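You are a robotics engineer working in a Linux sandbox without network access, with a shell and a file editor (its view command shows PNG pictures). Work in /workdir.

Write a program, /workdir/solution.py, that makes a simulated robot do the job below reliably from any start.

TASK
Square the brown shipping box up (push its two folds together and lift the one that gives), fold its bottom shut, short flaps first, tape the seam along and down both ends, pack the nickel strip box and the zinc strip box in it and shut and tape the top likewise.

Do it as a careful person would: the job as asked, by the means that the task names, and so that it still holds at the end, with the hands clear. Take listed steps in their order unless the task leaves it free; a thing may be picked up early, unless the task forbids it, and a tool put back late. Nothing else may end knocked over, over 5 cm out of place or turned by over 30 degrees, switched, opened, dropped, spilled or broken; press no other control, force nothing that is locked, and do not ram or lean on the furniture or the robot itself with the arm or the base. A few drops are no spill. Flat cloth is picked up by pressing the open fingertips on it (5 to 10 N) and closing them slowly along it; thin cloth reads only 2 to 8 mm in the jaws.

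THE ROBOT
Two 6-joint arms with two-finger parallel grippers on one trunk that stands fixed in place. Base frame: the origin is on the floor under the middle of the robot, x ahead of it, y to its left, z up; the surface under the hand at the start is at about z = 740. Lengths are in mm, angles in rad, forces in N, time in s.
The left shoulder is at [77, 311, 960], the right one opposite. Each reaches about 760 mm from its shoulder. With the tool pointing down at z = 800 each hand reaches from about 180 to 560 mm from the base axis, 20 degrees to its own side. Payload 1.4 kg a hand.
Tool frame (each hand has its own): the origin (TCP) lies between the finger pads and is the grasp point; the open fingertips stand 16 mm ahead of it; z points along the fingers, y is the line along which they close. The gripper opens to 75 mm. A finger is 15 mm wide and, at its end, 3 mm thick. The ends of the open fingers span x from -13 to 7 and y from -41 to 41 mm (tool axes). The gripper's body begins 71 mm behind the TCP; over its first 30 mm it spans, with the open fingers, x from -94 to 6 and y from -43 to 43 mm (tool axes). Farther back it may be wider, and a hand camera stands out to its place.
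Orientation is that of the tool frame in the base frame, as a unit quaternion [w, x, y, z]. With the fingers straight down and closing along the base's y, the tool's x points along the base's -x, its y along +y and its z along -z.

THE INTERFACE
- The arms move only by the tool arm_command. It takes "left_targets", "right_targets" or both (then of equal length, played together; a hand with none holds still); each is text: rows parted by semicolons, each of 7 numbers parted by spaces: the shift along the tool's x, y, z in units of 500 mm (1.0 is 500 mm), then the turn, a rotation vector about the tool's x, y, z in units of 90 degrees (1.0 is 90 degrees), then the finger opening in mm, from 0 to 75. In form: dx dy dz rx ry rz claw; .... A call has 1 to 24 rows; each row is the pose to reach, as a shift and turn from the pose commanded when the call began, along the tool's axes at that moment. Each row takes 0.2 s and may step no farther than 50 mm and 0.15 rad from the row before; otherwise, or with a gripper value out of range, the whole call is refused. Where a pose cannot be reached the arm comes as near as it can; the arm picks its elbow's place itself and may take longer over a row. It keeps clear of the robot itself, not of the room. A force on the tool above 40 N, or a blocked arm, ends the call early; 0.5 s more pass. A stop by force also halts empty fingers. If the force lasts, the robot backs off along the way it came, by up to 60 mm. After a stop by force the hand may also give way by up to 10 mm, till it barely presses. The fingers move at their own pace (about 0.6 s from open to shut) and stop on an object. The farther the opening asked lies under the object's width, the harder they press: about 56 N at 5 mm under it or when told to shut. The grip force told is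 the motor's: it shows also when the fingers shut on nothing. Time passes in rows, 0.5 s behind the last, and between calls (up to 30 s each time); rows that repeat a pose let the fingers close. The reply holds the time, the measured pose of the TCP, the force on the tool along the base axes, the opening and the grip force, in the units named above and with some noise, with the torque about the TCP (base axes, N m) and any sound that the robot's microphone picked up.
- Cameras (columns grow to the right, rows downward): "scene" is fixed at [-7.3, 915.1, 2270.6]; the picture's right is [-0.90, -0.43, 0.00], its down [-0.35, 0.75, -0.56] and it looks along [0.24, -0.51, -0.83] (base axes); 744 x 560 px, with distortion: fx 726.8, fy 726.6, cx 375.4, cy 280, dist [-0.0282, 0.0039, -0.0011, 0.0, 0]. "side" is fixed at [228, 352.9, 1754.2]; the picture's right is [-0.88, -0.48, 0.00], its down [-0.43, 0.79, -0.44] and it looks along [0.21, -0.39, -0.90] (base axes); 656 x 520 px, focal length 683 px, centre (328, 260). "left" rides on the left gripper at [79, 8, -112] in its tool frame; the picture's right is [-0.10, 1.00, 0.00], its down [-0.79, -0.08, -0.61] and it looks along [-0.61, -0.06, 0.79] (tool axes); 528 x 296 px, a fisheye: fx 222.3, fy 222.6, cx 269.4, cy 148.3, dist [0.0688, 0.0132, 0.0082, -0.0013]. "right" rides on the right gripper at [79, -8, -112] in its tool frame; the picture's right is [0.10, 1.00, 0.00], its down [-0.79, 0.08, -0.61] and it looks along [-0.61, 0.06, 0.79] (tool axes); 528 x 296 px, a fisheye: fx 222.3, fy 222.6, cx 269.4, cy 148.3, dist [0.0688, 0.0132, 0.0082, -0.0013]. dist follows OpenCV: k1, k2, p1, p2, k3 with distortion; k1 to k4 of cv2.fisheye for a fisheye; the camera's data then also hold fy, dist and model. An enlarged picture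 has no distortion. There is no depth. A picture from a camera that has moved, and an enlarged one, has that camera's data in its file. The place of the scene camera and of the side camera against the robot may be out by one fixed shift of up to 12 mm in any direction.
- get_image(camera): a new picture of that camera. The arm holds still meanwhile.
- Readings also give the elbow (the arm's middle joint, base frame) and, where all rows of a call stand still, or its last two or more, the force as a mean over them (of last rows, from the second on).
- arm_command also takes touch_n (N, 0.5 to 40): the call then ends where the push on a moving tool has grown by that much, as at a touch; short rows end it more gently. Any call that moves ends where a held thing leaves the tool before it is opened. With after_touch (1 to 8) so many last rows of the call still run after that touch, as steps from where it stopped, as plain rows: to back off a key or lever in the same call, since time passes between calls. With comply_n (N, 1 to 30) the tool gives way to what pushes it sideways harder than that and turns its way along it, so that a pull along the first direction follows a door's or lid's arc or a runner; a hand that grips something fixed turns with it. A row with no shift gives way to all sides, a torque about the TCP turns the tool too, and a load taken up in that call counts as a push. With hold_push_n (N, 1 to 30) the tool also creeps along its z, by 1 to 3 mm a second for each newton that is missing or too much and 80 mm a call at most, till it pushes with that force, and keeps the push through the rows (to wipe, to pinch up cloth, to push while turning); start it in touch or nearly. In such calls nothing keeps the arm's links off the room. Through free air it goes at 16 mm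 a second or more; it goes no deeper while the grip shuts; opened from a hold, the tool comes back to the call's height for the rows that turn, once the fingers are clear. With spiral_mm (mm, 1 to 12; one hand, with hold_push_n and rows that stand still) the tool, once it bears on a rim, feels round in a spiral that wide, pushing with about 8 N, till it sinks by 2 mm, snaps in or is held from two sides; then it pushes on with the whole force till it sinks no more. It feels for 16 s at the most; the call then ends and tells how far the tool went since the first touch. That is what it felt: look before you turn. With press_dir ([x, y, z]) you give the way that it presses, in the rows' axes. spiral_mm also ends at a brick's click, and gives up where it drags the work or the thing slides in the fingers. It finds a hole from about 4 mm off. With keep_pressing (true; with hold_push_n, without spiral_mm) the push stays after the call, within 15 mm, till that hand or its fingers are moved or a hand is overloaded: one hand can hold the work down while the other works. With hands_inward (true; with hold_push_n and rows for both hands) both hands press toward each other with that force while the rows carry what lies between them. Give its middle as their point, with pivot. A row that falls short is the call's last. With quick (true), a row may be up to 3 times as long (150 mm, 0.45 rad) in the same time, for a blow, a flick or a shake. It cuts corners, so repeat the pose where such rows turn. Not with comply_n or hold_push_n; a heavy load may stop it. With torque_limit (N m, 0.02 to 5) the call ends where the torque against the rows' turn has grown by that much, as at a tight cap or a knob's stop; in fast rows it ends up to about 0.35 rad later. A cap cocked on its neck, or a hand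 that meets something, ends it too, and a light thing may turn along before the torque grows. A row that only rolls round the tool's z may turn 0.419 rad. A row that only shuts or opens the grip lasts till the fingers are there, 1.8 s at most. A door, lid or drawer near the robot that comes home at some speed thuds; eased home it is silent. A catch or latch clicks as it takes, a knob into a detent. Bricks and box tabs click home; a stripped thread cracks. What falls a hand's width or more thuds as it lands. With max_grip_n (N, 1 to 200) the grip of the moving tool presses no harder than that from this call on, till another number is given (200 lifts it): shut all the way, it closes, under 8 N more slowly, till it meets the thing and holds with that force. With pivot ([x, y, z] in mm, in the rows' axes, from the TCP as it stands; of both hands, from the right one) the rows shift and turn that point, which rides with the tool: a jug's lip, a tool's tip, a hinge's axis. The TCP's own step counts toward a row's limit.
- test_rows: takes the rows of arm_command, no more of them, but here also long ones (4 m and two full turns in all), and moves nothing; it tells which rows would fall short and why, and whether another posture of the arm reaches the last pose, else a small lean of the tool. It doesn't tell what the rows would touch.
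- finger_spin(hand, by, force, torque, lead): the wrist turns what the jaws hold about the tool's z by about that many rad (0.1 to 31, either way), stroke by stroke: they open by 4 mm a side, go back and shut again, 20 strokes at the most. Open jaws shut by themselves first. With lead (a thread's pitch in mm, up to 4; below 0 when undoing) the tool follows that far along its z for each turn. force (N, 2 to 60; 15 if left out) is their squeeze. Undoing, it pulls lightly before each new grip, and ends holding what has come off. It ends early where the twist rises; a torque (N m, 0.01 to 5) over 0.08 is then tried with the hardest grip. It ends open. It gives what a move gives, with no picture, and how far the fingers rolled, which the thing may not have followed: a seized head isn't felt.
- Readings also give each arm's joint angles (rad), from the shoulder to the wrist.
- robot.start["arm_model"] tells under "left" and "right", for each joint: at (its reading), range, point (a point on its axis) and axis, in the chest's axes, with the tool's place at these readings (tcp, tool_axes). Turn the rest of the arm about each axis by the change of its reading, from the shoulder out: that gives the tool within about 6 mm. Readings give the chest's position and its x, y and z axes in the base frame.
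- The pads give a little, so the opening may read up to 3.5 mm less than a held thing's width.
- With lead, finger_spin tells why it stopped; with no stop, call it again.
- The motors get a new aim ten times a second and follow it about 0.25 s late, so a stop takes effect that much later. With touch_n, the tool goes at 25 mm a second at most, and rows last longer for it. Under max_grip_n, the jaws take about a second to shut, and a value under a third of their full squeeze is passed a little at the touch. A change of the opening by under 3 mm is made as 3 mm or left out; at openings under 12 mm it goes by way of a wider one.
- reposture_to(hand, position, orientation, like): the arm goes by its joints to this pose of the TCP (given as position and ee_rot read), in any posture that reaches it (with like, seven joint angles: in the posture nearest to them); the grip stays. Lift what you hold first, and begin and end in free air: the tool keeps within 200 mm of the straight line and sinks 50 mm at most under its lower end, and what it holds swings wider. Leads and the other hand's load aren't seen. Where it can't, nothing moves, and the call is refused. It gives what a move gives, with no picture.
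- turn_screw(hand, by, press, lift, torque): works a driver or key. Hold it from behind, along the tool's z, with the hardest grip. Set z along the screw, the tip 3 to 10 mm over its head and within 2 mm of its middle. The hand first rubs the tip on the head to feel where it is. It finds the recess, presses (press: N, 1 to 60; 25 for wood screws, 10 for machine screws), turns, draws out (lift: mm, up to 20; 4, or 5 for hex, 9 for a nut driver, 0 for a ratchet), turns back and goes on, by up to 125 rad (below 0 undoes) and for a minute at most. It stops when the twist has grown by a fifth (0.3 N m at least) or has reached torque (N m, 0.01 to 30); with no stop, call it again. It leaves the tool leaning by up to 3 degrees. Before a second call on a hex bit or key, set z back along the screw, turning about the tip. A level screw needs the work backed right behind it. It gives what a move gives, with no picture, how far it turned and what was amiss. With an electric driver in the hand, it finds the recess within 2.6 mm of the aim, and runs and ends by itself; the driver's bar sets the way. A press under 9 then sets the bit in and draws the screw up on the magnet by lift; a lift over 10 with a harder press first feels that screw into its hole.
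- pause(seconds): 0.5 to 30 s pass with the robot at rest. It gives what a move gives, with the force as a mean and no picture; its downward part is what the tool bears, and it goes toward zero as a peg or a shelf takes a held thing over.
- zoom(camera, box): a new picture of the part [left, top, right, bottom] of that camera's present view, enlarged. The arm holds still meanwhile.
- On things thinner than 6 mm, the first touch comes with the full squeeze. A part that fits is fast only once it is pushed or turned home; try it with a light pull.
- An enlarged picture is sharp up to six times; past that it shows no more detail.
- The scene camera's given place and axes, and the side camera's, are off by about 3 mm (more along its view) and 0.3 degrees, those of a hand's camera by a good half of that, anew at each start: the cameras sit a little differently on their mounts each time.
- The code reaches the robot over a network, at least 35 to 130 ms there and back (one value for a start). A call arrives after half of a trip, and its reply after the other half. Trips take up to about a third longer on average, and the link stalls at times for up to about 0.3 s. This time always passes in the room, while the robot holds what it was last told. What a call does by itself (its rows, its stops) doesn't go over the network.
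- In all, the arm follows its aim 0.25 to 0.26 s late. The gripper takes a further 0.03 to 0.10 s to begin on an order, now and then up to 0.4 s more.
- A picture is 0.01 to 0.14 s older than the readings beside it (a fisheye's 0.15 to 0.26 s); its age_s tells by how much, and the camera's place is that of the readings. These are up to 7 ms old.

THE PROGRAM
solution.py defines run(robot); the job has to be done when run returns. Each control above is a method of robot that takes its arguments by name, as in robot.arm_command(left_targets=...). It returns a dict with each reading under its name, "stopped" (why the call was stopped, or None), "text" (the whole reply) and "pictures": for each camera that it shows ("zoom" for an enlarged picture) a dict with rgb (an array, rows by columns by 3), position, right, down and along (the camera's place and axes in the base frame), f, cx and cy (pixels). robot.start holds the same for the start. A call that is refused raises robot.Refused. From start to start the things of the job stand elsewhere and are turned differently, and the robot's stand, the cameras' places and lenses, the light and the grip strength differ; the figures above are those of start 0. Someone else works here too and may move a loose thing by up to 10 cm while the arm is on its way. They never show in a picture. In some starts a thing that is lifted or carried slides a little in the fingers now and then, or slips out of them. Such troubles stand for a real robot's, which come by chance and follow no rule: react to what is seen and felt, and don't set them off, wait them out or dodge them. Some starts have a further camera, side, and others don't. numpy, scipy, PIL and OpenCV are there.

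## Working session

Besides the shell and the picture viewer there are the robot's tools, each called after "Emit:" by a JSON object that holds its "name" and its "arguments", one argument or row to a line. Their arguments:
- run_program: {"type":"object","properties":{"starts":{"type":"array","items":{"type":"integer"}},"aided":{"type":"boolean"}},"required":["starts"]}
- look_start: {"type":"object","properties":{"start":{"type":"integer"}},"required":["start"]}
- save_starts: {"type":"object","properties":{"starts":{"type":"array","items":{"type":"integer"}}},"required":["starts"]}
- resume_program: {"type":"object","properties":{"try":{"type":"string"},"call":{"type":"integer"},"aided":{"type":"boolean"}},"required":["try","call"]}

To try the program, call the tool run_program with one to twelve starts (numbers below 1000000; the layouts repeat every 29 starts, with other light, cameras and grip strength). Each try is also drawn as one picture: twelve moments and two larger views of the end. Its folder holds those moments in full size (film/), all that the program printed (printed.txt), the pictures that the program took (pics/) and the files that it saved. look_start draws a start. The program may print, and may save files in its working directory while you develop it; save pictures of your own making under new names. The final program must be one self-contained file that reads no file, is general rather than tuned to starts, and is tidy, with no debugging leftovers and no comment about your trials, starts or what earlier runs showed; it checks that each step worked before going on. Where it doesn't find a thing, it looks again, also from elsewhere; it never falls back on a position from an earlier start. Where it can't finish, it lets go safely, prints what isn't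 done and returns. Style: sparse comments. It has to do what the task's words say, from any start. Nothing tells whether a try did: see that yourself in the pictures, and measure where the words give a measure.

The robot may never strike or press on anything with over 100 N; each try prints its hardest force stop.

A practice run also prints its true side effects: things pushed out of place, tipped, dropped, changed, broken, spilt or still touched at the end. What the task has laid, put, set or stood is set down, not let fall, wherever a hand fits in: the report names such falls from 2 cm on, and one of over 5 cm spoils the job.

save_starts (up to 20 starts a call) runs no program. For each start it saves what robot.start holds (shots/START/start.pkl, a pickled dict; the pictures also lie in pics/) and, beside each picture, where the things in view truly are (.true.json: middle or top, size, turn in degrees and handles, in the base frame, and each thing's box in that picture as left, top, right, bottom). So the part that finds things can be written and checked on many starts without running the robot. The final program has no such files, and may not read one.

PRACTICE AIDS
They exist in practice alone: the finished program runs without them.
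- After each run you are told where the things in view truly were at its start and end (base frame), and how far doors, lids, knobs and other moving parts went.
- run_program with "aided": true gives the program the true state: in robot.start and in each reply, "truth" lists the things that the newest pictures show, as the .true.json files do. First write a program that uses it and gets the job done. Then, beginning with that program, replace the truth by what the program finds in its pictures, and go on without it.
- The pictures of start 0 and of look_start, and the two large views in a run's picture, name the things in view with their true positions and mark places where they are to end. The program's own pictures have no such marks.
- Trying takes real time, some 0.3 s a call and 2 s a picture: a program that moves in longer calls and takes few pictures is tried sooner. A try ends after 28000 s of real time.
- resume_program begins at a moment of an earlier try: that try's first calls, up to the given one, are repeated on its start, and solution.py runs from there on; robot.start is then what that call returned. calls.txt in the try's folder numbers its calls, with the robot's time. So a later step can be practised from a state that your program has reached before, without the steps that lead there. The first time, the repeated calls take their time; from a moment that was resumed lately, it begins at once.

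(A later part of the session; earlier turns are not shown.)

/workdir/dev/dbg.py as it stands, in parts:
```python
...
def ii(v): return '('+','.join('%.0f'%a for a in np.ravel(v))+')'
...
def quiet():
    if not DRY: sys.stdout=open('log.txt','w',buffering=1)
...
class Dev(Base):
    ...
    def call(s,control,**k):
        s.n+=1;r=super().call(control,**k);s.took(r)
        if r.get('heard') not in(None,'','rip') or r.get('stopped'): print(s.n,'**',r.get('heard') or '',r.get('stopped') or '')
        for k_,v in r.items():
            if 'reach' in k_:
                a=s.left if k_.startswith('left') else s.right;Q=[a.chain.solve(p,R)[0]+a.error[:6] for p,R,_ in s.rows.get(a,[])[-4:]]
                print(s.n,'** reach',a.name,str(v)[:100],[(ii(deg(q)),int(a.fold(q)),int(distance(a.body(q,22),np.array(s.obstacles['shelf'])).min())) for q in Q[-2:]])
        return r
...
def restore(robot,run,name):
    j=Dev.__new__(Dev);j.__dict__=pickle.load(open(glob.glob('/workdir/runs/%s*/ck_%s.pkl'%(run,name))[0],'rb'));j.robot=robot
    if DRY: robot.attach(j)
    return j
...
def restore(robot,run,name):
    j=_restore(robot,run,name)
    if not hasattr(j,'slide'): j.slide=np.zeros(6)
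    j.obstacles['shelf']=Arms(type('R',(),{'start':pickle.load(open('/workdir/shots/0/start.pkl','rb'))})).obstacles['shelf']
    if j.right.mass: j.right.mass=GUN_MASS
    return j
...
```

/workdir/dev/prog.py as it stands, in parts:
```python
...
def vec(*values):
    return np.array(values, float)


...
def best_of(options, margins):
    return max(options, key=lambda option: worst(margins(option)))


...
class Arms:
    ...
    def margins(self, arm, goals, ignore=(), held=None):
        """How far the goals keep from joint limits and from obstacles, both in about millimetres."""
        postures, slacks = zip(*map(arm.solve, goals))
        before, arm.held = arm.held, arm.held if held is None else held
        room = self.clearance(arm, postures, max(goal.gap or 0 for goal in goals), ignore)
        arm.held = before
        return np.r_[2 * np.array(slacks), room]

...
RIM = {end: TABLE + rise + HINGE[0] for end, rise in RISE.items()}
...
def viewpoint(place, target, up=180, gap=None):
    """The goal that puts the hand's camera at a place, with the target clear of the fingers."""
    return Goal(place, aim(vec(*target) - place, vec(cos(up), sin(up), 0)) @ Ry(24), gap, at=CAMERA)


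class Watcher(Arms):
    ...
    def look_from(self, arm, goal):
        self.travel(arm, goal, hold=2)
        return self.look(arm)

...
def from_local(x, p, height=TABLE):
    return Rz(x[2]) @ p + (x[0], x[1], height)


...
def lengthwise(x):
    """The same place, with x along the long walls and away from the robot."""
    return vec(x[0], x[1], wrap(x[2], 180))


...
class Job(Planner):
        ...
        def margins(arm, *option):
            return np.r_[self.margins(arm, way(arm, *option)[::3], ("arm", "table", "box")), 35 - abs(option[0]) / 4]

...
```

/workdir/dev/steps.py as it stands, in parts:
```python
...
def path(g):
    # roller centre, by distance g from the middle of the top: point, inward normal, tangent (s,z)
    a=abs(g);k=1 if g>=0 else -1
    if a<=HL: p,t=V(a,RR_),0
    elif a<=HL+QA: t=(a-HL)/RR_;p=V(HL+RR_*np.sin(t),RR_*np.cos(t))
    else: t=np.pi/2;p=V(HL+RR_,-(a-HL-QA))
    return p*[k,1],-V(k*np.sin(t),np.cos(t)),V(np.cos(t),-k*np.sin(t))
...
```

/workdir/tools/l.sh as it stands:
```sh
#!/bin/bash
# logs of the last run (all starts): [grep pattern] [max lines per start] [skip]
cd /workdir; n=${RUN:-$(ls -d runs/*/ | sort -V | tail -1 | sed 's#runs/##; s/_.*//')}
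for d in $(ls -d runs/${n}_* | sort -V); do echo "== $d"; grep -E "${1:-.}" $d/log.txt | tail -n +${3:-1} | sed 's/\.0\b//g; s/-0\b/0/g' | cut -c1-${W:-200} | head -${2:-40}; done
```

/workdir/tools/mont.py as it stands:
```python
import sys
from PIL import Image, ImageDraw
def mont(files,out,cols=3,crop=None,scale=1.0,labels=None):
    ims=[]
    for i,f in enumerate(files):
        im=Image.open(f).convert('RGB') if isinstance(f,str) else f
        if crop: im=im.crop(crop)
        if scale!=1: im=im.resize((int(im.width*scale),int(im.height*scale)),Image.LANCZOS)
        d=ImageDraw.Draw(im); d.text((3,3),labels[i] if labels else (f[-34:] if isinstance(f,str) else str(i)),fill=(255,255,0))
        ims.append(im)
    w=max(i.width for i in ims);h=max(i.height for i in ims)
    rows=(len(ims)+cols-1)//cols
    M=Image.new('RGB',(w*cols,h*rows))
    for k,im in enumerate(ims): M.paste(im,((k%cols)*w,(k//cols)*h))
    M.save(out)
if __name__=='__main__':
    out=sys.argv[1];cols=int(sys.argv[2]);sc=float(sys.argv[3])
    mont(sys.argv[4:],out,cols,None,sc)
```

```bash
cd /workdir && ls runs/*/pics/*zoom*.png; python3 tools/mont.py view/a.png 3 0.7 $(ls runs/003_start6/pics/*zoom*.png | head -6)
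```

```text
runs/003_start6/pics/001_zoom.png
runs/003_start6/pics/002_zoom.png
runs/003_start6/pics/003_zoom.png
runs/003_start6/pics/004_zoom.png
runs/003_start6/pics/005_zoom.png
runs/003_start6/pics/006_zoom.png
runs/003_start6/pics/007_zoom.png
runs/003_start6/pics/008_zoom.png
runs/003_start6/pics/009_zoom.png
runs/003_start6/pics/010_zoom.png
runs/003_start6/pics/011_zoom.png
runs/004_start12/pics/004_zoom.png
runs/005_start4/pics/005_zoom.png
runs/005_start4/pics/009_zoom.png
runs/005_start4/pics/012_zoom.png
runs/005_start4/pics/016_zoom.png
runs/005_start4/pics/019_zoom.png
runs/007_start26/pics/008_zoom.png
runs/007_start26/pics/010_zoom.png
runs/007_start26/pics/013_zoom.png
runs/007_start26/pics/015_zoom.png
runs/007_start26/pics/017_zoom.png
runs/007_start26/pics/020_zoom.png
runs/007_start26/pics/024_zoom.png
runs/008_start21/pics/005_zoom.png
runs/008_start21/pics/007_zoom.png
runs/008_start21/pics/011_zoom.png
runs/008_start21/pics/013_zoom.png
runs/008_start21/pics/019_zoom.png
runs/008_start21/pics/021_zoom.png
runs/009_start12/pics/015_zoom.png
runs/009_start12/pics/018_zoom.png
runs/009_start12/pics/020_zoom.png
runs/009_start12/pics/022_zoom.png
runs/009_start12/pics/025_zoom.png
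runs/009_start12/pics/027_zoom.png
runs/009_start12/pics/029_zoom.png
runs/009_start12/pics/033_zoom.png
runs/010_start26/pics/005_zoom.png
runs/010_start26/pics/006_zoom.png
runs/010_start26/pics/010_zoom.png
runs/010_start26/pics/011_zoom.png
runs/010_start26/pics/014_zoom.png
runs/010_start26/pics/015_zoom.png
runs/012_start12/pics/015_zoom.png
runs/012_start12/pics/017_zoom.png
runs/012_start12/pics/019_zoom.png
runs/012_start12/pics/022_zoom.png
runs/012_start12/pics/024_zoom.png
runs/012_start12/pics/026_zoom.png
runs/013_start12/pics/016_zoom.png
runs/013_start12/pics/019_zoom.png
runs/013_start12/pics/021_zoom.png
runs/013_start12/pics/023_zoom.png
runs/013_start12/pics/026_zoom.png
runs/013_start12/pics/032_zoom.png
runs/013_start12/pics/038_zoom.png
runs/013_start12/pics/041_zoom.png
runs/013_start12/pics/043_zoom.png
runs/013_start12/pics/045_zoom.png
runs/013_start12/pics/048_zoom.png
runs/013_start12/pics/054_zoom.png
runs/013_start12/pics/060_zoom.png
runs/013_start12/pics/063_zoom.png
runs/013_start12/pics/065_zoom.png
runs/013_start12/pics/068_zoom.png
runs/013_start12/pics/070_zoom.png
runs/013_start12/pics/077_zoom.png
runs/014_start12/pics/016_zoom.png
runs/014_start12/pics/018_zoom.png
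runs/014_start12/pics/021_zoom.png
runs/014_start12/pics/023_zoom.png
runs/014_start12/pics/025_zoom.png
runs/014_start12/pics/027_zoom.png
runs/014_start12/pics/030_zoom.png
runs/014_start12/pics/032_zoom.png
runs/014_start12/pics/034_zoom.png
runs/014_start128/pics/016_zoom.png
runs/014_start128/pics/018_zoom.png
runs/014_start128/pics/020_zoom.png
runs/014_start128/pics/023_zoom.png
runs/014_start128/pics/025_zoom.png
runs/014_start128/pics/027_zoom.png
runs/014_start128/pics/029_zoom.png
runs/014_start128/pics/031_zoom.png
runs/014_start128/pics/034_zoom.png
runs/014_start157/pics/016_zoom.png
runs/014_start157/pics/018_zoom.png
runs/014_start157/pics/020_zoom.png
runs/014_start157/pics/023_zoom.png
runs/014_start41/pics/016_zoom.png
runs/014_start41/pics/018_zoom.png
runs/014_start41/pics/021_zoom.png
runs/014_start41/pics/023_zoom.png
runs/014_start41/pics/025_zoom.png
runs/014_start41/pics/027_zoom.png
runs/014_start41/pics/030_zoom.png
runs/014_start41/pics/032_zoom.png
runs/014_start41/pics/034_zoom.png
runs/014_start70/pics/016_zoom.png
runs/014_start70/pics/018_zoom.png
runs/014_start70/pics/020_zoom.png
runs/014_start70/pics/023_zoom.png
runs/014_start70/pics/025_zoom.png
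runs/014_start70/pics/027_zoom.png
runs/014_start70/pics/029_zoom.png
runs/014_start70/pics/031_zoom.png
runs/014_start70/pics/034_zoom.png
runs/014_start99/pics/016_zoom.png
runs/014_start99/pics/018_zoom.png
runs/014_start99/pics/021_zoom.png
runs/014_start99/pics/023_zoom.png
runs/014_start99/pics/025_zoom.png
runs/014_start99/pics/027_zoom.png
runs/014_start99/pics/030_zoom.png
runs/014_start99/pics/032_zoom.png
runs/014_start99/pics/034_zoom.png
runs/015_start12/pics/025_zoom.png
runs/015_start12/pics/027_zoom.png
runs/015_start12/pics/029_zoom.png
runs/015_start12/pics/031_zoom.png
runs/015_start12/pics/034_zoom.png
runs/015_start12/pics/040_zoom.png
runs/015_start12/pics/055_zoom.png
runs/015_start12/pics/057_zoom.png
runs/015_start12/pics/059_zoom.png
runs/015_start12/pics/061_zoom.png
runs/015_start12/pics/064_zoom.png
runs/015_start12/pics/070_zoom.png
runs/015_start12/pics/085_zoom.png
runs/015_start12/pics/087_zoom.png
runs/015_start12/pics/089_zoom.png
runs/015_start12/pics/091_zoom.png
runs/015_start12/pics/094_zoom.png
runs/015_start12/pics/100_zoom.png
runs/015_start12/pics/114_zoom.png
runs/015_start12/pics/117_zoom.png
runs/015_start12/pics/119_zoom.png
runs/015_start12/pics/121_zoom.png
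runs/015_start12/pics/123_zoom.png
runs/015_start12/pics/129_zoom.png
runs/015_start12/pics/143_zoom.png
runs/015_start12/pics/145_zoom.png
runs/015_start12/pics/147_zoom.png
runs/015_start12/pics/150_zoom.png
runs/015_start12/pics/152_zoom.png
runs/015_start12/pics/158_zoom.png
runs/015_start12/pics/171_zoom.png
runs/015_start12/pics/173_zoom.png
runs/015_start12/pics/176_zoom.png
runs/015_start12/pics/178_zoom.png
runs/015_start12/pics/180_zoom.png
runs/015_start12/pics/186_zoom.png
runs/015_start12/pics/199_zoom.png
runs/015_start12/pics/201_zoom.png
runs/015_start12/pics/203_zoom.png
runs/015_start12/pics/205_zoom.png
runs/015_start12/pics/208_zoom.png
runs/015_start12/pics/213_zoom.png
runs/015_start12/pics/226_zoom.png
runs/015_start12/pics/229_zoom.png
runs/015_start12/pics/231_zoom.png
runs/015_start12/pics/233_zoom.png
runs/015_start12/pics/235_zoom.png
runs/015_start12/pics/240_zoom.png
runs/015_start12/pics/254_zoom.png
runs/015_start12/pics/256_zoom.png
runs/015_start12/pics/258_zoom.png
runs/015_start12/pics/260_zoom.png
runs/015_start12/pics/262_zoom.png
runs/015_start12/pics/267_zoom.png
runs/015_start12/pics/280_zoom.png
runs/015_start12/pics/286_zoom.png
runs/015_start12/pics/299_zoom.png
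runs/015_start12/pics/301_zoom.png
runs/015_start12/pics/303_zoom.png
runs/015_start12/pics/305_zoom.png
runs/015_start12/pics/307_zoom.png
runs/015_start12/pics/313_zoom.png
runs/015_start12/pics/315_zoom.png
runs/015_start12/pics/317_zoom.png
runs/016_start26/pics/029_zoom.png
runs/016_start26/pics/032_zoom.png
runs/016_start26/pics/034_zoom.png
runs/016_start26/pics/036_zoom.png
runs/016_start26/pics/038_zoom.png
runs/016_start26/pics/044_zoom.png
runs/016_start26/pics/059_zoom.png
runs/016_start26/pics/061_zoom.png
runs/016_start26/pics/063_zoom.png
runs/016_start26/pics/066_zoom.png
runs/016_start26/pics/072_zoom.png
runs/016_start26/pics/086_zoom.png
runs/016_start26/pics/092_zoom.png
runs/016_start26/pics/107_zoom.png
runs/016_start26/pics/109_zoom.png
runs/016_start26/pics/111_zoom.png
runs/016_start26/pics/113_zoom.png
runs/016_start26/pics/116_zoom.png
runs/016_start26/pics/122_zoom.png
runs/016_start26/pics/136_zoom.png
runs/016_start26/pics/138_zoom.png
runs/016_start26/pics/140_zoom.png
runs/016_start26/pics/142_zoom.png
runs/016_start26/pics/144_zoom.png
runs/016_start26/pics/150_zoom.png
runs/016_start26/pics/164_zoom.png
runs/016_start26/pics/169_zoom.png
runs/016_start26/pics/183_zoom.png
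runs/016_start26/pics/185_zoom.png
runs/016_start26/pics/187_zoom.png
runs/016_start26/pics/189_zoom.png
runs/016_start26/pics/191_zoom.png
runs/016_start26/pics/197_zoom.png
runs/016_start26/pics/210_zoom.png
runs/016_start26/pics/212_zoom.png
runs/016_start26/pics/214_zoom.png
runs/016_start26/pics/216_zoom.png
runs/016_start26/pics/219_zoom.png
runs/016_start26/pics/224_zoom.png
runs/016_start26/pics/237_zoom.png
runs/016_start26/pics/239_zoom.png
runs/016_start26/pics/242_zoom.png
runs/016_start26/pics/244_zoom.png
runs/016_start26/pics/246_zoom.png
runs/016_start26/pics/251_zoom.png
runs/016_start26/pics/264_zoom.png
runs/016_start26/pics/266_zoom.png
runs/016_start26/pics/269_zoom.png
runs/016_start26/pics/271_zoom.png
runs/016_start26/pics/273_zoom.png
runs/016_start26/pics/278_zoom.png
runs/016_start26/pics/291_zoom.png
runs/016_start26/pics/293_zoom.png
runs/016_start26/pics/295_zoom.png
runs/016_start26/pics/297_zoom.png
runs/016_start26/pics/299_zoom.png
runs/016_start26/pics/305_zoom.png
runs/017_start22/pics/006_zoom.png
runs/017_start22/pics/011_zoom.png
runs/018_start22/pics/012_zoom.png
runs/018_start22/pics/013_zoom.png
runs/018_start22/pics/016_zoom.png
runs/018_start22/pics/017_zoom.png
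runs/018_start22/pics/021_zoom.png
runs/018_start22/pics/022_zoom.png
runs/018_start22/pics/025_zoom.png
runs/018_start22/pics/026_zoom.png
runs/018_start22/pics/029_zoom.png
runs/018_start22/pics/030_zoom.png
runs/018_start22/pics/034_zoom.png
runs/018_start22/pics/035_zoom.png
runs/019_start22/pics/018_zoom.png
runs/019_start22/pics/021_zoom.png
runs/019_start22/pics/025_zoom.png
runs/019_start22/pics/031_zoom.png
runs/019_start22/pics/034_zoom.png
runs/019_start22/pics/037_zoom.png
runs/020_start22/pics/021_zoom.png
runs/020_start22/pics/030_zoom.png
runs/020_start22/pics/039_zoom.png
runs/020_start22/pics/047_zoom.png
runs/020_start22/pics/051_zoom.png
runs/021_start22/pics/021_zoom.png
runs/021_start22/pics/024_zoom.png
runs/021_start22/pics/031_zoom.png
runs/021_start22/pics/035_zoom.png
runs/021_start22/pics/042_zoom.png
runs/021_start22/pics/046_zoom.png
runs/022_start26/pics/030_zoom.png
runs/022_start26/pics/033_zoom.png
runs/022_start26/pics/035_zoom.png
runs/022_start26/pics/037_zoom.png
runs/022_start26/pics/055_zoom.png
runs/022_start26/pics/058_zoom.png
runs/022_start26/pics/060_zoom.png
runs/022_start26/pics/062_zoom.png
runs/022_start26/pics/080_zoom.png
runs/022_start26/pics/087_zoom.png
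runs/022_start26/pics/089_zoom.png
runs/022_start26/pics/092_zoom.png
runs/022_start26/pics/094_zoom.png
runs/022_start26/pics/097_zoom.png
runs/022_start26/pics/100_zoom.png
runs/022_start26/pics/103_zoom.png
runs/022_start26/pics/106_zoom.png
runs/022_start26/pics/109_zoom.png
runs/023_start24/pics/004_zoom.png
runs/023_start24/pics/005_zoom.png
runs/023_start24/pics/011_zoom.png
runs/023_start24/pics/012_zoom.png
runs/024_start26/pics/019_zoom.png
runs/024_start26/pics/020_zoom.png
runs/024_start26/pics/024_zoom.png
runs/024_start26/pics/025_zoom.png
runs/024_start26/pics/028_zoom.png
runs/024_start26/pics/029_zoom.png
runs/024_start26/pics/032_zoom.png
runs/024_start26/pics/033_zoom.png
runs/024_start26/pics/037_zoom.png
runs/024_start26/pics/038_zoom.png
runs/024_start26/pics/041_zoom.png
runs/024_start26/pics/042_zoom.png
runs/024_start26/pics/046_zoom.png
runs/024_start26/pics/047_zoom.png
runs/025_start26/pics/037_zoom.png
runs/025_start26/pics/039_zoom.png
runs/025_start26/pics/041_zoom.png
runs/025_start26/pics/043_zoom.png
runs/025_start26/pics/046_zoom.png
runs/025_start26/pics/052_zoom.png
runs/025_start26/pics/064_zoom.png
runs/025_start26/pics/067_zoom.png
runs/025_start26/pics/073_zoom.png
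runs/025_start26/pics/085_zoom.png
runs/025_start26/pics/087_zoom.png
runs/025_start26/pics/093_zoom.png
runs/025_start26/pics/105_zoom.png
runs/025_start26/pics/107_zoom.png
runs/025_start26/pics/113_zoom.png
runs/025_start26/pics/125_zoom.png
runs/025_start26/pics/127_zoom.png
runs/025_start26/pics/133_zoom.png
runs/025_start26/pics/145_zoom.png
runs/025_start26/pics/147_zoom.png
runs/025_start26/pics/149_zoom.png
runs/025_start26/pics/151_zoom.png
runs/025_start26/pics/153_zoom.png
runs/025_start26/pics/159_zoom.png
runs/025_start26/pics/170_zoom.png
runs/025_start26/pics/172_zoom.png
runs/025_start26/pics/174_zoom.png
runs/025_start26/pics/177_zoom.png
runs/025_start26/pics/179_zoom.png
runs/025_start26/pics/184_zoom.png
runs/025_start26/pics/196_zoom.png
runs/025_start26/pics/198_zoom.png
runs/025_start26/pics/203_zoom.png
runs/025_start26/pics/214_zoom.png
runs/025_start26/pics/216_zoom.png
runs/025_start26/pics/218_zoom.png
runs/025_start26/pics/221_zoom.png
runs/025_start26/pics/226_zoom.png
runs/025_start26/pics/237_zoom.png
runs/025_start26/pics/239_zoom.png
runs/025_start26/pics/241_zoom.png
runs/025_start26/pics/243_zoom.png
runs/025_start26/pics/245_zoom.png
runs/025_start26/pics/251_zoom.png
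runs/025_start26/pics/262_zoom.png
runs/025_start26/pics/264_zoom.png
runs/025_start26/pics/269_zoom.png
runs/026_start26/pics/039_zoom.png
runs/026_start26/pics/041_zoom.png
runs/026_start26/pics/044_zoom.png
runs/026_start26/pics/046_zoom.png
runs/026_start26/pics/048_zoom.png
runs/026_start26/pics/051_zoom.png
runs/026_start26/pics/054_zoom.png
runs/026_start26/pics/057_zoom.png
runs/026_start26/pics/061_zoom.png
runs/026_start26/pics/063_zoom.png
runs/027_start26/pics/048_zoom.png
runs/027_start26/pics/050_zoom.png
runs/027_start26/pics/053_zoom.png
runs/027_start26/pics/055_zoom.png
runs/027_start26/pics/057_zoom.png
runs/027_start26/pics/060_zoom.png
runs/027_start26/pics/062_zoom.png
runs/027_start26/pics/064_zoom.png
runs/027_start26/pics/069_zoom.png
runs/027_start26/pics/072_zoom.png
runs/027_start26/pics/074_zoom.png
runs/027_start26/pics/076_zoom.png
runs/027_start26/pics/079_zoom.png
runs/027_start26/pics/081_zoom.png
runs/027_start26/pics/086_zoom.png
runs/027_start26/pics/088_zoom.png
runs/027_start26/pics/090_zoom.png
runs/027_start26/pics/093_zoom.png
runs/027_start26/pics/095_zoom.png
runs/027_start26/pics/097_zoom.png
runs/028_start26/pics/099_zoom.png
runs/028_start26/pics/106_zoom.png
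runs/028_start26/pics/108_zoom.png
runs/028_start26/pics/110_zoom.png
runs/028_start26/pics/113_zoom.png
runs/028_start26/pics/115_zoom.png
runs/028_start26/pics/117_zoom.png
runs/029_start26/pics/100_zoom.png
runs/029_start26/pics/107_zoom.png
runs/029_start26/pics/109_zoom.png
runs/029_start26/pics/112_zoom.png
runs/029_start26/pics/114_zoom.png
runs/029_start26/pics/116_zoom.png
runs/029_start26/pics/119_zoom.png
runs/030_start26/pics/100_zoom.png
runs/031_start26/pics/100_zoom.png
runs/032_start26/pics/100_zoom.png
runs/033_start26/pics/100_zoom.png
runs/034_start26/pics/100_zoom.png
runs/035_start26/pics/100_zoom.png
runs/036_start26/pics/100_zoom.png
runs/037_start26/pics/100_zoom.png
runs/038_start26/pics/100_zoom.png
runs/040_start26/pics/100_zoom.png
runs/041_start26/pics/100_zoom.png
runs/042_start26/pics/100_zoom.png
runs/044_start26/pics/147_zoom.png
runs/048_start26/pics/213_zoom.png
runs/048_start26/pics/218_zoom.png
runs/048_start26/pics/223_zoom.png
runs/048_start26/pics/228_zoom.png
runs/048_start26/pics/233_zoom.png
runs/049_start26/pics/211_zoom.png
runs/049_start26/pics/226_zoom.png
runs/049_start26/pics/231_zoom.png
runs/049_start26/pics/236_zoom.png
runs/049_start26/pics/241_zoom.png
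runs/050_start26/pics/211_zoom.png
runs/050_start26/pics/216_zoom.png
runs/050_start26/pics/220_zoom.png
runs/050_start26/pics/224_zoom.png
runs/051_start26/pics/225_zoom.png
runs/051_start26/pics/228_zoom.png
runs/051_start26/pics/232_zoom.png
runs/051_start26/pics/236_zoom.png
runs/051_start26/pics/242_zoom.png
runs/051_start26/pics/246_zoom.png
runs/051_start26/pics/251_zoom.png
runs/052_start22/pics/019_zoom.png
runs/052_start22/pics/022_zoom.png
runs/052_start22/pics/028_zoom.png
runs/052_start22/pics/032_zoom.png
runs/052_start22/pics/038_zoom.png
runs/052_start22/pics/041_zoom.png
runs/052_start22/pics/047_zoom.png
runs/052_start22/pics/051_zoom.png
runs/052_start22/pics/057_zoom.png
runs/052_start22/pics/060_zoom.png
runs/053_start26/pics/212_zoom.png
runs/053_start26/pics/217_zoom.png
runs/053_start26/pics/221_zoom.png
runs/053_start26/pics/225_zoom.png
runs/053_start26/pics/229_zoom.png
runs/053_start26/pics/233_zoom.png
runs/054_start26/pics/223_zoom.png
runs/054_start26/pics/232_zoom.png
runs/054_start26/pics/237_zoom.png
runs/054_start26/pics/250_zoom.png
runs/054_start26/pics/257_zoom.png
runs/054_start26/pics/264_zoom.png
runs/054_start26/pics/269_zoom.png
runs/055_start26/pics/208_zoom.png
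runs/055_start26/pics/212_zoom.png
runs/055_start26/pics/216_zoom.png
runs/055_start26/pics/220_zoom.png
runs/055_start26/pics/224_zoom.png
runs/055_start26/pics/228_zoom.png
runs/056_start26/pics/229_zoom.png
runs/056_start26/pics/239_zoom.png
runs/056_start26/pics/244_zoom.png
runs/056_start26/pics/255_zoom.png
runs/056_start26/pics/263_zoom.png
runs/056_start26/pics/269_zoom.png
runs/056_start26/pics/281_zoom.png
runs/056_start26/pics/289_zoom.png
runs/056_start26/pics/296_zoom.png
runs/056_start26/pics/301_zoom.png
runs/057_start26/pics/241_zoom.png
runs/058_start26/pics/276_zoom.png
runs/058_start26/pics/295_zoom.png
runs/058_start26/pics/302_zoom.png
runs/058_start26/pics/306_zoom.png
runs/058_start26/pics/343_zoom.png
runs/058_start26/pics/363_zoom.png
runs/059_start26/pics/369_zoom.png
runs/059_start26/pics/375_zoom.png
runs/059_start26/pics/380_zoom.png
runs/059_start26/pics/385_zoom.png
runs/059_start26/pics/387_zoom.png
runs/060_start26/pics/389_zoom.png
runs/060_start26/pics/402_zoom.png
runs/060_start26/pics/405_zoom.png
runs/060_start26/pics/408_zoom.png
runs/060_start26/pics/411_zoom.png
runs/060_start26/pics/414_zoom.png
runs/060_start26/pics/417_zoom.png
runs/061_start26/pics/405_zoom.png
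runs/061_start26/pics/412_zoom.png
runs/061_start26/pics/418_zoom.png
runs/061_start26/pics/424_zoom.png
runs/061_start26/pics/430_zoom.png
runs/061_start26/pics/434_zoom.png
runs/061_start26/pics/439_zoom.png
runs/061_start26/pics/446_zoom.png
runs/062_start26/pics/404_zoom.png
runs/062_start26/pics/410_zoom.png
runs/062_start26/pics/416_zoom.png
runs/062_start26/pics/424_zoom.png
runs/062_start26/pics/428_zoom.png
runs/062_start26/pics/434_zoom.png
runs/062_start26/pics/440_zoom.png
runs/062_start26/pics/445_zoom.png
runs/062_start26/pics/450_zoom.png
runs/062_start26/pics/454_zoom.png
runs/063_start26/pics/464_zoom.png
runs/063_start26/pics/469_zoom.png
runs/063_start26/pics/472_zoom.png
runs/063_start26/pics/476_zoom.png
runs/063_start26/pics/490_zoom.png
runs/063_start26/pics/502_zoom.png
runs/063_start26/pics/504_zoom.png
```

View /workdir/view/a.png

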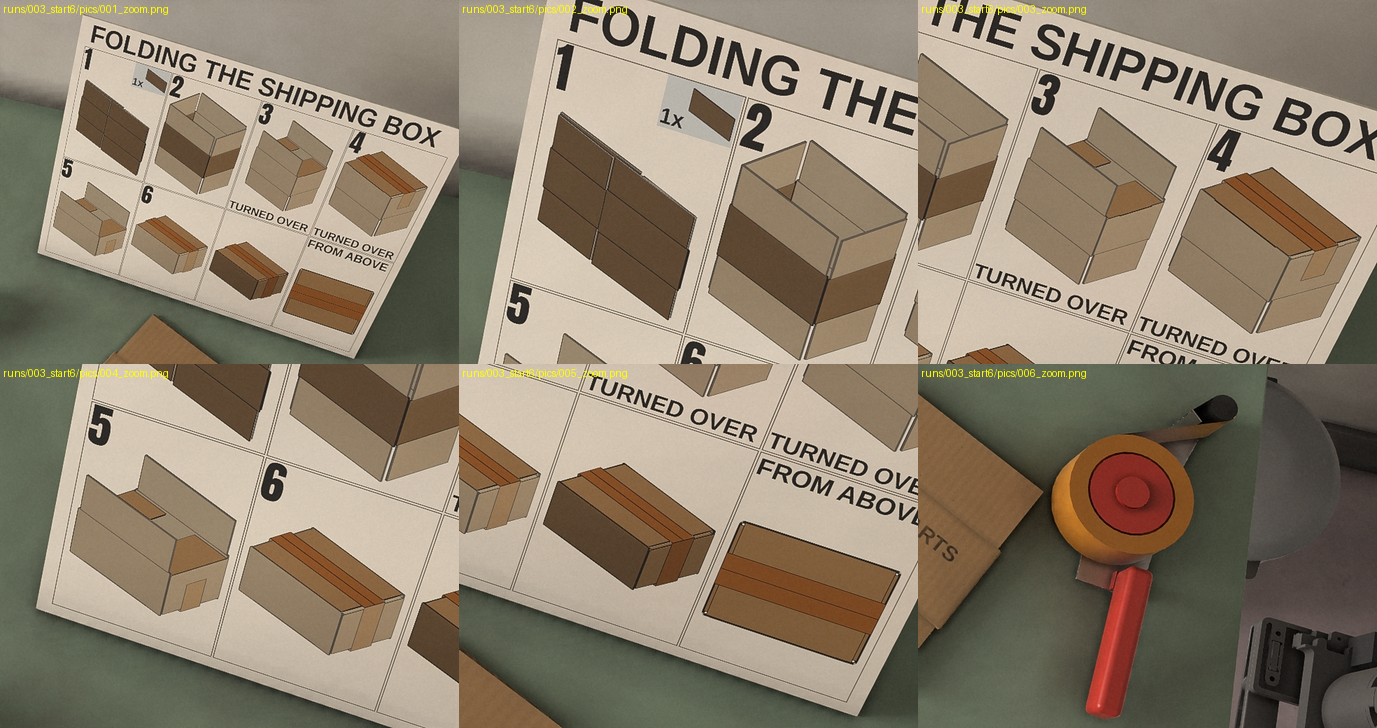

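```bash
cd /workdir && cat > solution.py <<'E'
import sys;sys.path.insert(0,"/workdir/dev")
from dbg import *
def run(robot):
    quiet();j=restore(robot,'090_start3','lay top')
    x=lengthwise(j.places['box']);V=[]
    for arm,k,offs in ((j.left,-1,[(dx,dy,dz) for dx in (-120,-90) for dy in (60,120) for dz in (120,170)]),(j.left,1,[(dx,dy,dz) for dx in (60,90) for dy in (110,150,190) for dz in (100,150,200)]),(j.left,0,[(dx,dy,260) for dx in (-60,-120) for dy in (60,120)])):
        t=from_local(x,vec(102*k,0,-30 if k else 0),RIM['top'])
        goals=[viewpoint(t+vec(a,b*arm.side,c),t,up) for a,b,c in offs for up in range(0,360,30)]
        g=best_of(goals,lambda g:np.minimum(j.margins(arm,[g]),35));print(ii(g.p-t),j.margins(arm,[g]))
        V.append(j.look_from(arm,g));j.call('zoom',camera='left',box=[160,90,370,208])
    pickle.dump((x,V),open('V.pkl','wb'))
E
```

```text
(no output)
```

Emit:
{"name": "resume_program", "arguments": {
  "try": "090_start3",
  "call": 745,
  "aided": true
}}

```text
start 3: the program ran to its end; ended at 1281 s after 10 calls; force stops 0; side effects: none; picture: runs/091_start3/film.png
truly, at the start (base frame, mm): brown shipping box middle [379.0, -132.0, 742.0], turned -3.0 degrees; nickel strip box middle [305.0, 58.0, 758.0], turned -115.0 degrees; brown shipping box inside top [377.0, -171.0, 813.0], turned -3.0 degrees; zinc strip box middle [501.0, 96.0, 758.0], turned 38.0 degrees; brown shipping box left bottom flap middle [345.0, -207.0, 748.0], turned to 0.0 degrees (shut 90.0, open 0.0); brown shipping box left wall middle [349.0, -130.0, 748.0], turned to 2.0 degrees (shut 90.0, open 0.0); brown shipping box front bottom flap middle [375.0, -213.0, 742.0], turned to 0.0 degrees (shut 90.0, open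 0.0); brown shipping box left top flap middle [353.0, -53.0, 748.0], turned to 0.0 degrees (shut 90.0, open 0.0); brown shipping box front top flap middle [383.0, -50.0, 742.0], turned to 0.0 degrees (shut 90.0, open 0.0); brown shipping box back wall middle [518.0, -139.0, 751.0], turned to 178.0 degrees (shut 90.0, open 0.0); brown shipping box back bottom flap middle [514.0, -220.0, 751.0], turned to 0.0 degrees (shut 90.0, open 0.0); brown shipping box back top flap middle [523.0, -57.0, 751.0], turned to 0.0 degrees (shut 90.0, open 0.0); brown shipping box right top flap middle [552.0, -63.0, 744.0], turned to -0.0 degrees (shut 90.0, open 0.0); box leaflet middle [733.0, -82.0, 873.0], turned -90.0 degrees; red tape gun middle [496.0, -489.0, 769.0], turned -3.0 degrees
truly, at the end (base frame, mm): brown shipping box middle [438.0, -106.0, 787.0], turned 1.0 degrees; nickel strip box middle [472.0, -170.0, 765.0], turned 91.0 degrees; brown shipping box inside top [439.0, -178.0, 748.0], turned 1.0 degrees; zinc strip box middle [417.0, -176.0, 764.0], turned -89.0 degrees; brown shipping box front top flap middle [438.0, -135.0, 855.0], turned to 52.9 degrees (shut 90.0, open 0.0); red tape gun middle [514.0, -502.0, 769.0], turned -2.0 degrees; brown shipping box left top flap middle [373.0, -179.0, 831.0], turned to 87.0 degrees (shut 90.0, open 0.0); brown shipping box back top flap middle [440.0, -222.0, 855.0], turned to 52.9 degrees (shut 90.0, open 0.0); brown shipping box right top flap middle [505.0, -177.0, 831.0], turned to 87.0 degrees (shut 90.0, open 0.0); brown shipping box left wall middle [337.0, -180.0, 787.0], turned to 89.8 degrees (shut 90.0, open 0.0); brown shipping box back wall middle [440.0, -250.0, 787.0], turned to 90.2 degrees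 (shut 90.0, open 0.0); brown shipping box back bottom flap middle [440.0, -214.0, 742.0], turned to 90.0 degrees (shut 90.0, open 0.0); brown shipping box right bottom flap middle [505.0, -177.0, 745.0], turned to 89.7 degrees (shut 90.0, open 0.0); box leaflet middle [733.0, -82.0, 873.0], turned -90.0 degrees
truly, parts that move: brown shipping box left bottom flap turns from 90 (shut) to 0 (open) degrees: 0 at the start, 0 to 0 on the way, 0 at the end; brown shipping box left wall turns from 90 (shut) to 0 (open) degrees: 2 at the start, 2 to 89.9 on the way, 89.8 at the end; brown shipping box front bottom flap turns from 90 (shut) to 0 (open) degrees: 0 at the start, 0 to 90 on the way, 90 at the end; brown shipping box left top flap turns from 90 (shut) to 0 (open) degrees: 0 at the start, 0 to 90 on the way, 87 at the end; brown shipping box front top flap turns from 90 (shut) to 0 (open) degrees: 0 at the start, 0 to 90.3 on the way, 52.9 at the end; brown shipping box back wall turns from 90 (shut) to 0 (open) degrees: 178 at the start, 90.1 to 178 on the way, 90.2 at the end; brown shipping box back bottom flap turns from 90 (shut) to 0 (open) degrees: 0 at the start, 0 to 90 on the way, 90 at the end; brown shipping box back top flap turns from 90 (shut) to 0 (open) degrees: 0 at the start, 0 to 90.3 on the way, 52.9 at the end
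```

```bash
cd /workdir && tools/l.sh; python3 tools/mont.py view/a.png 3 1 $(ls runs/091_start3/pics/*left.png | tail -3) $(ls runs/091_start3/pics/*zoom.png | tail -3)
```

```text
== runs/091_start3
(-120,60,170) [50.47 36.33]
(60,190,150) [18.24 37.87]
(-60,120,260) [44.07 97.18]
```

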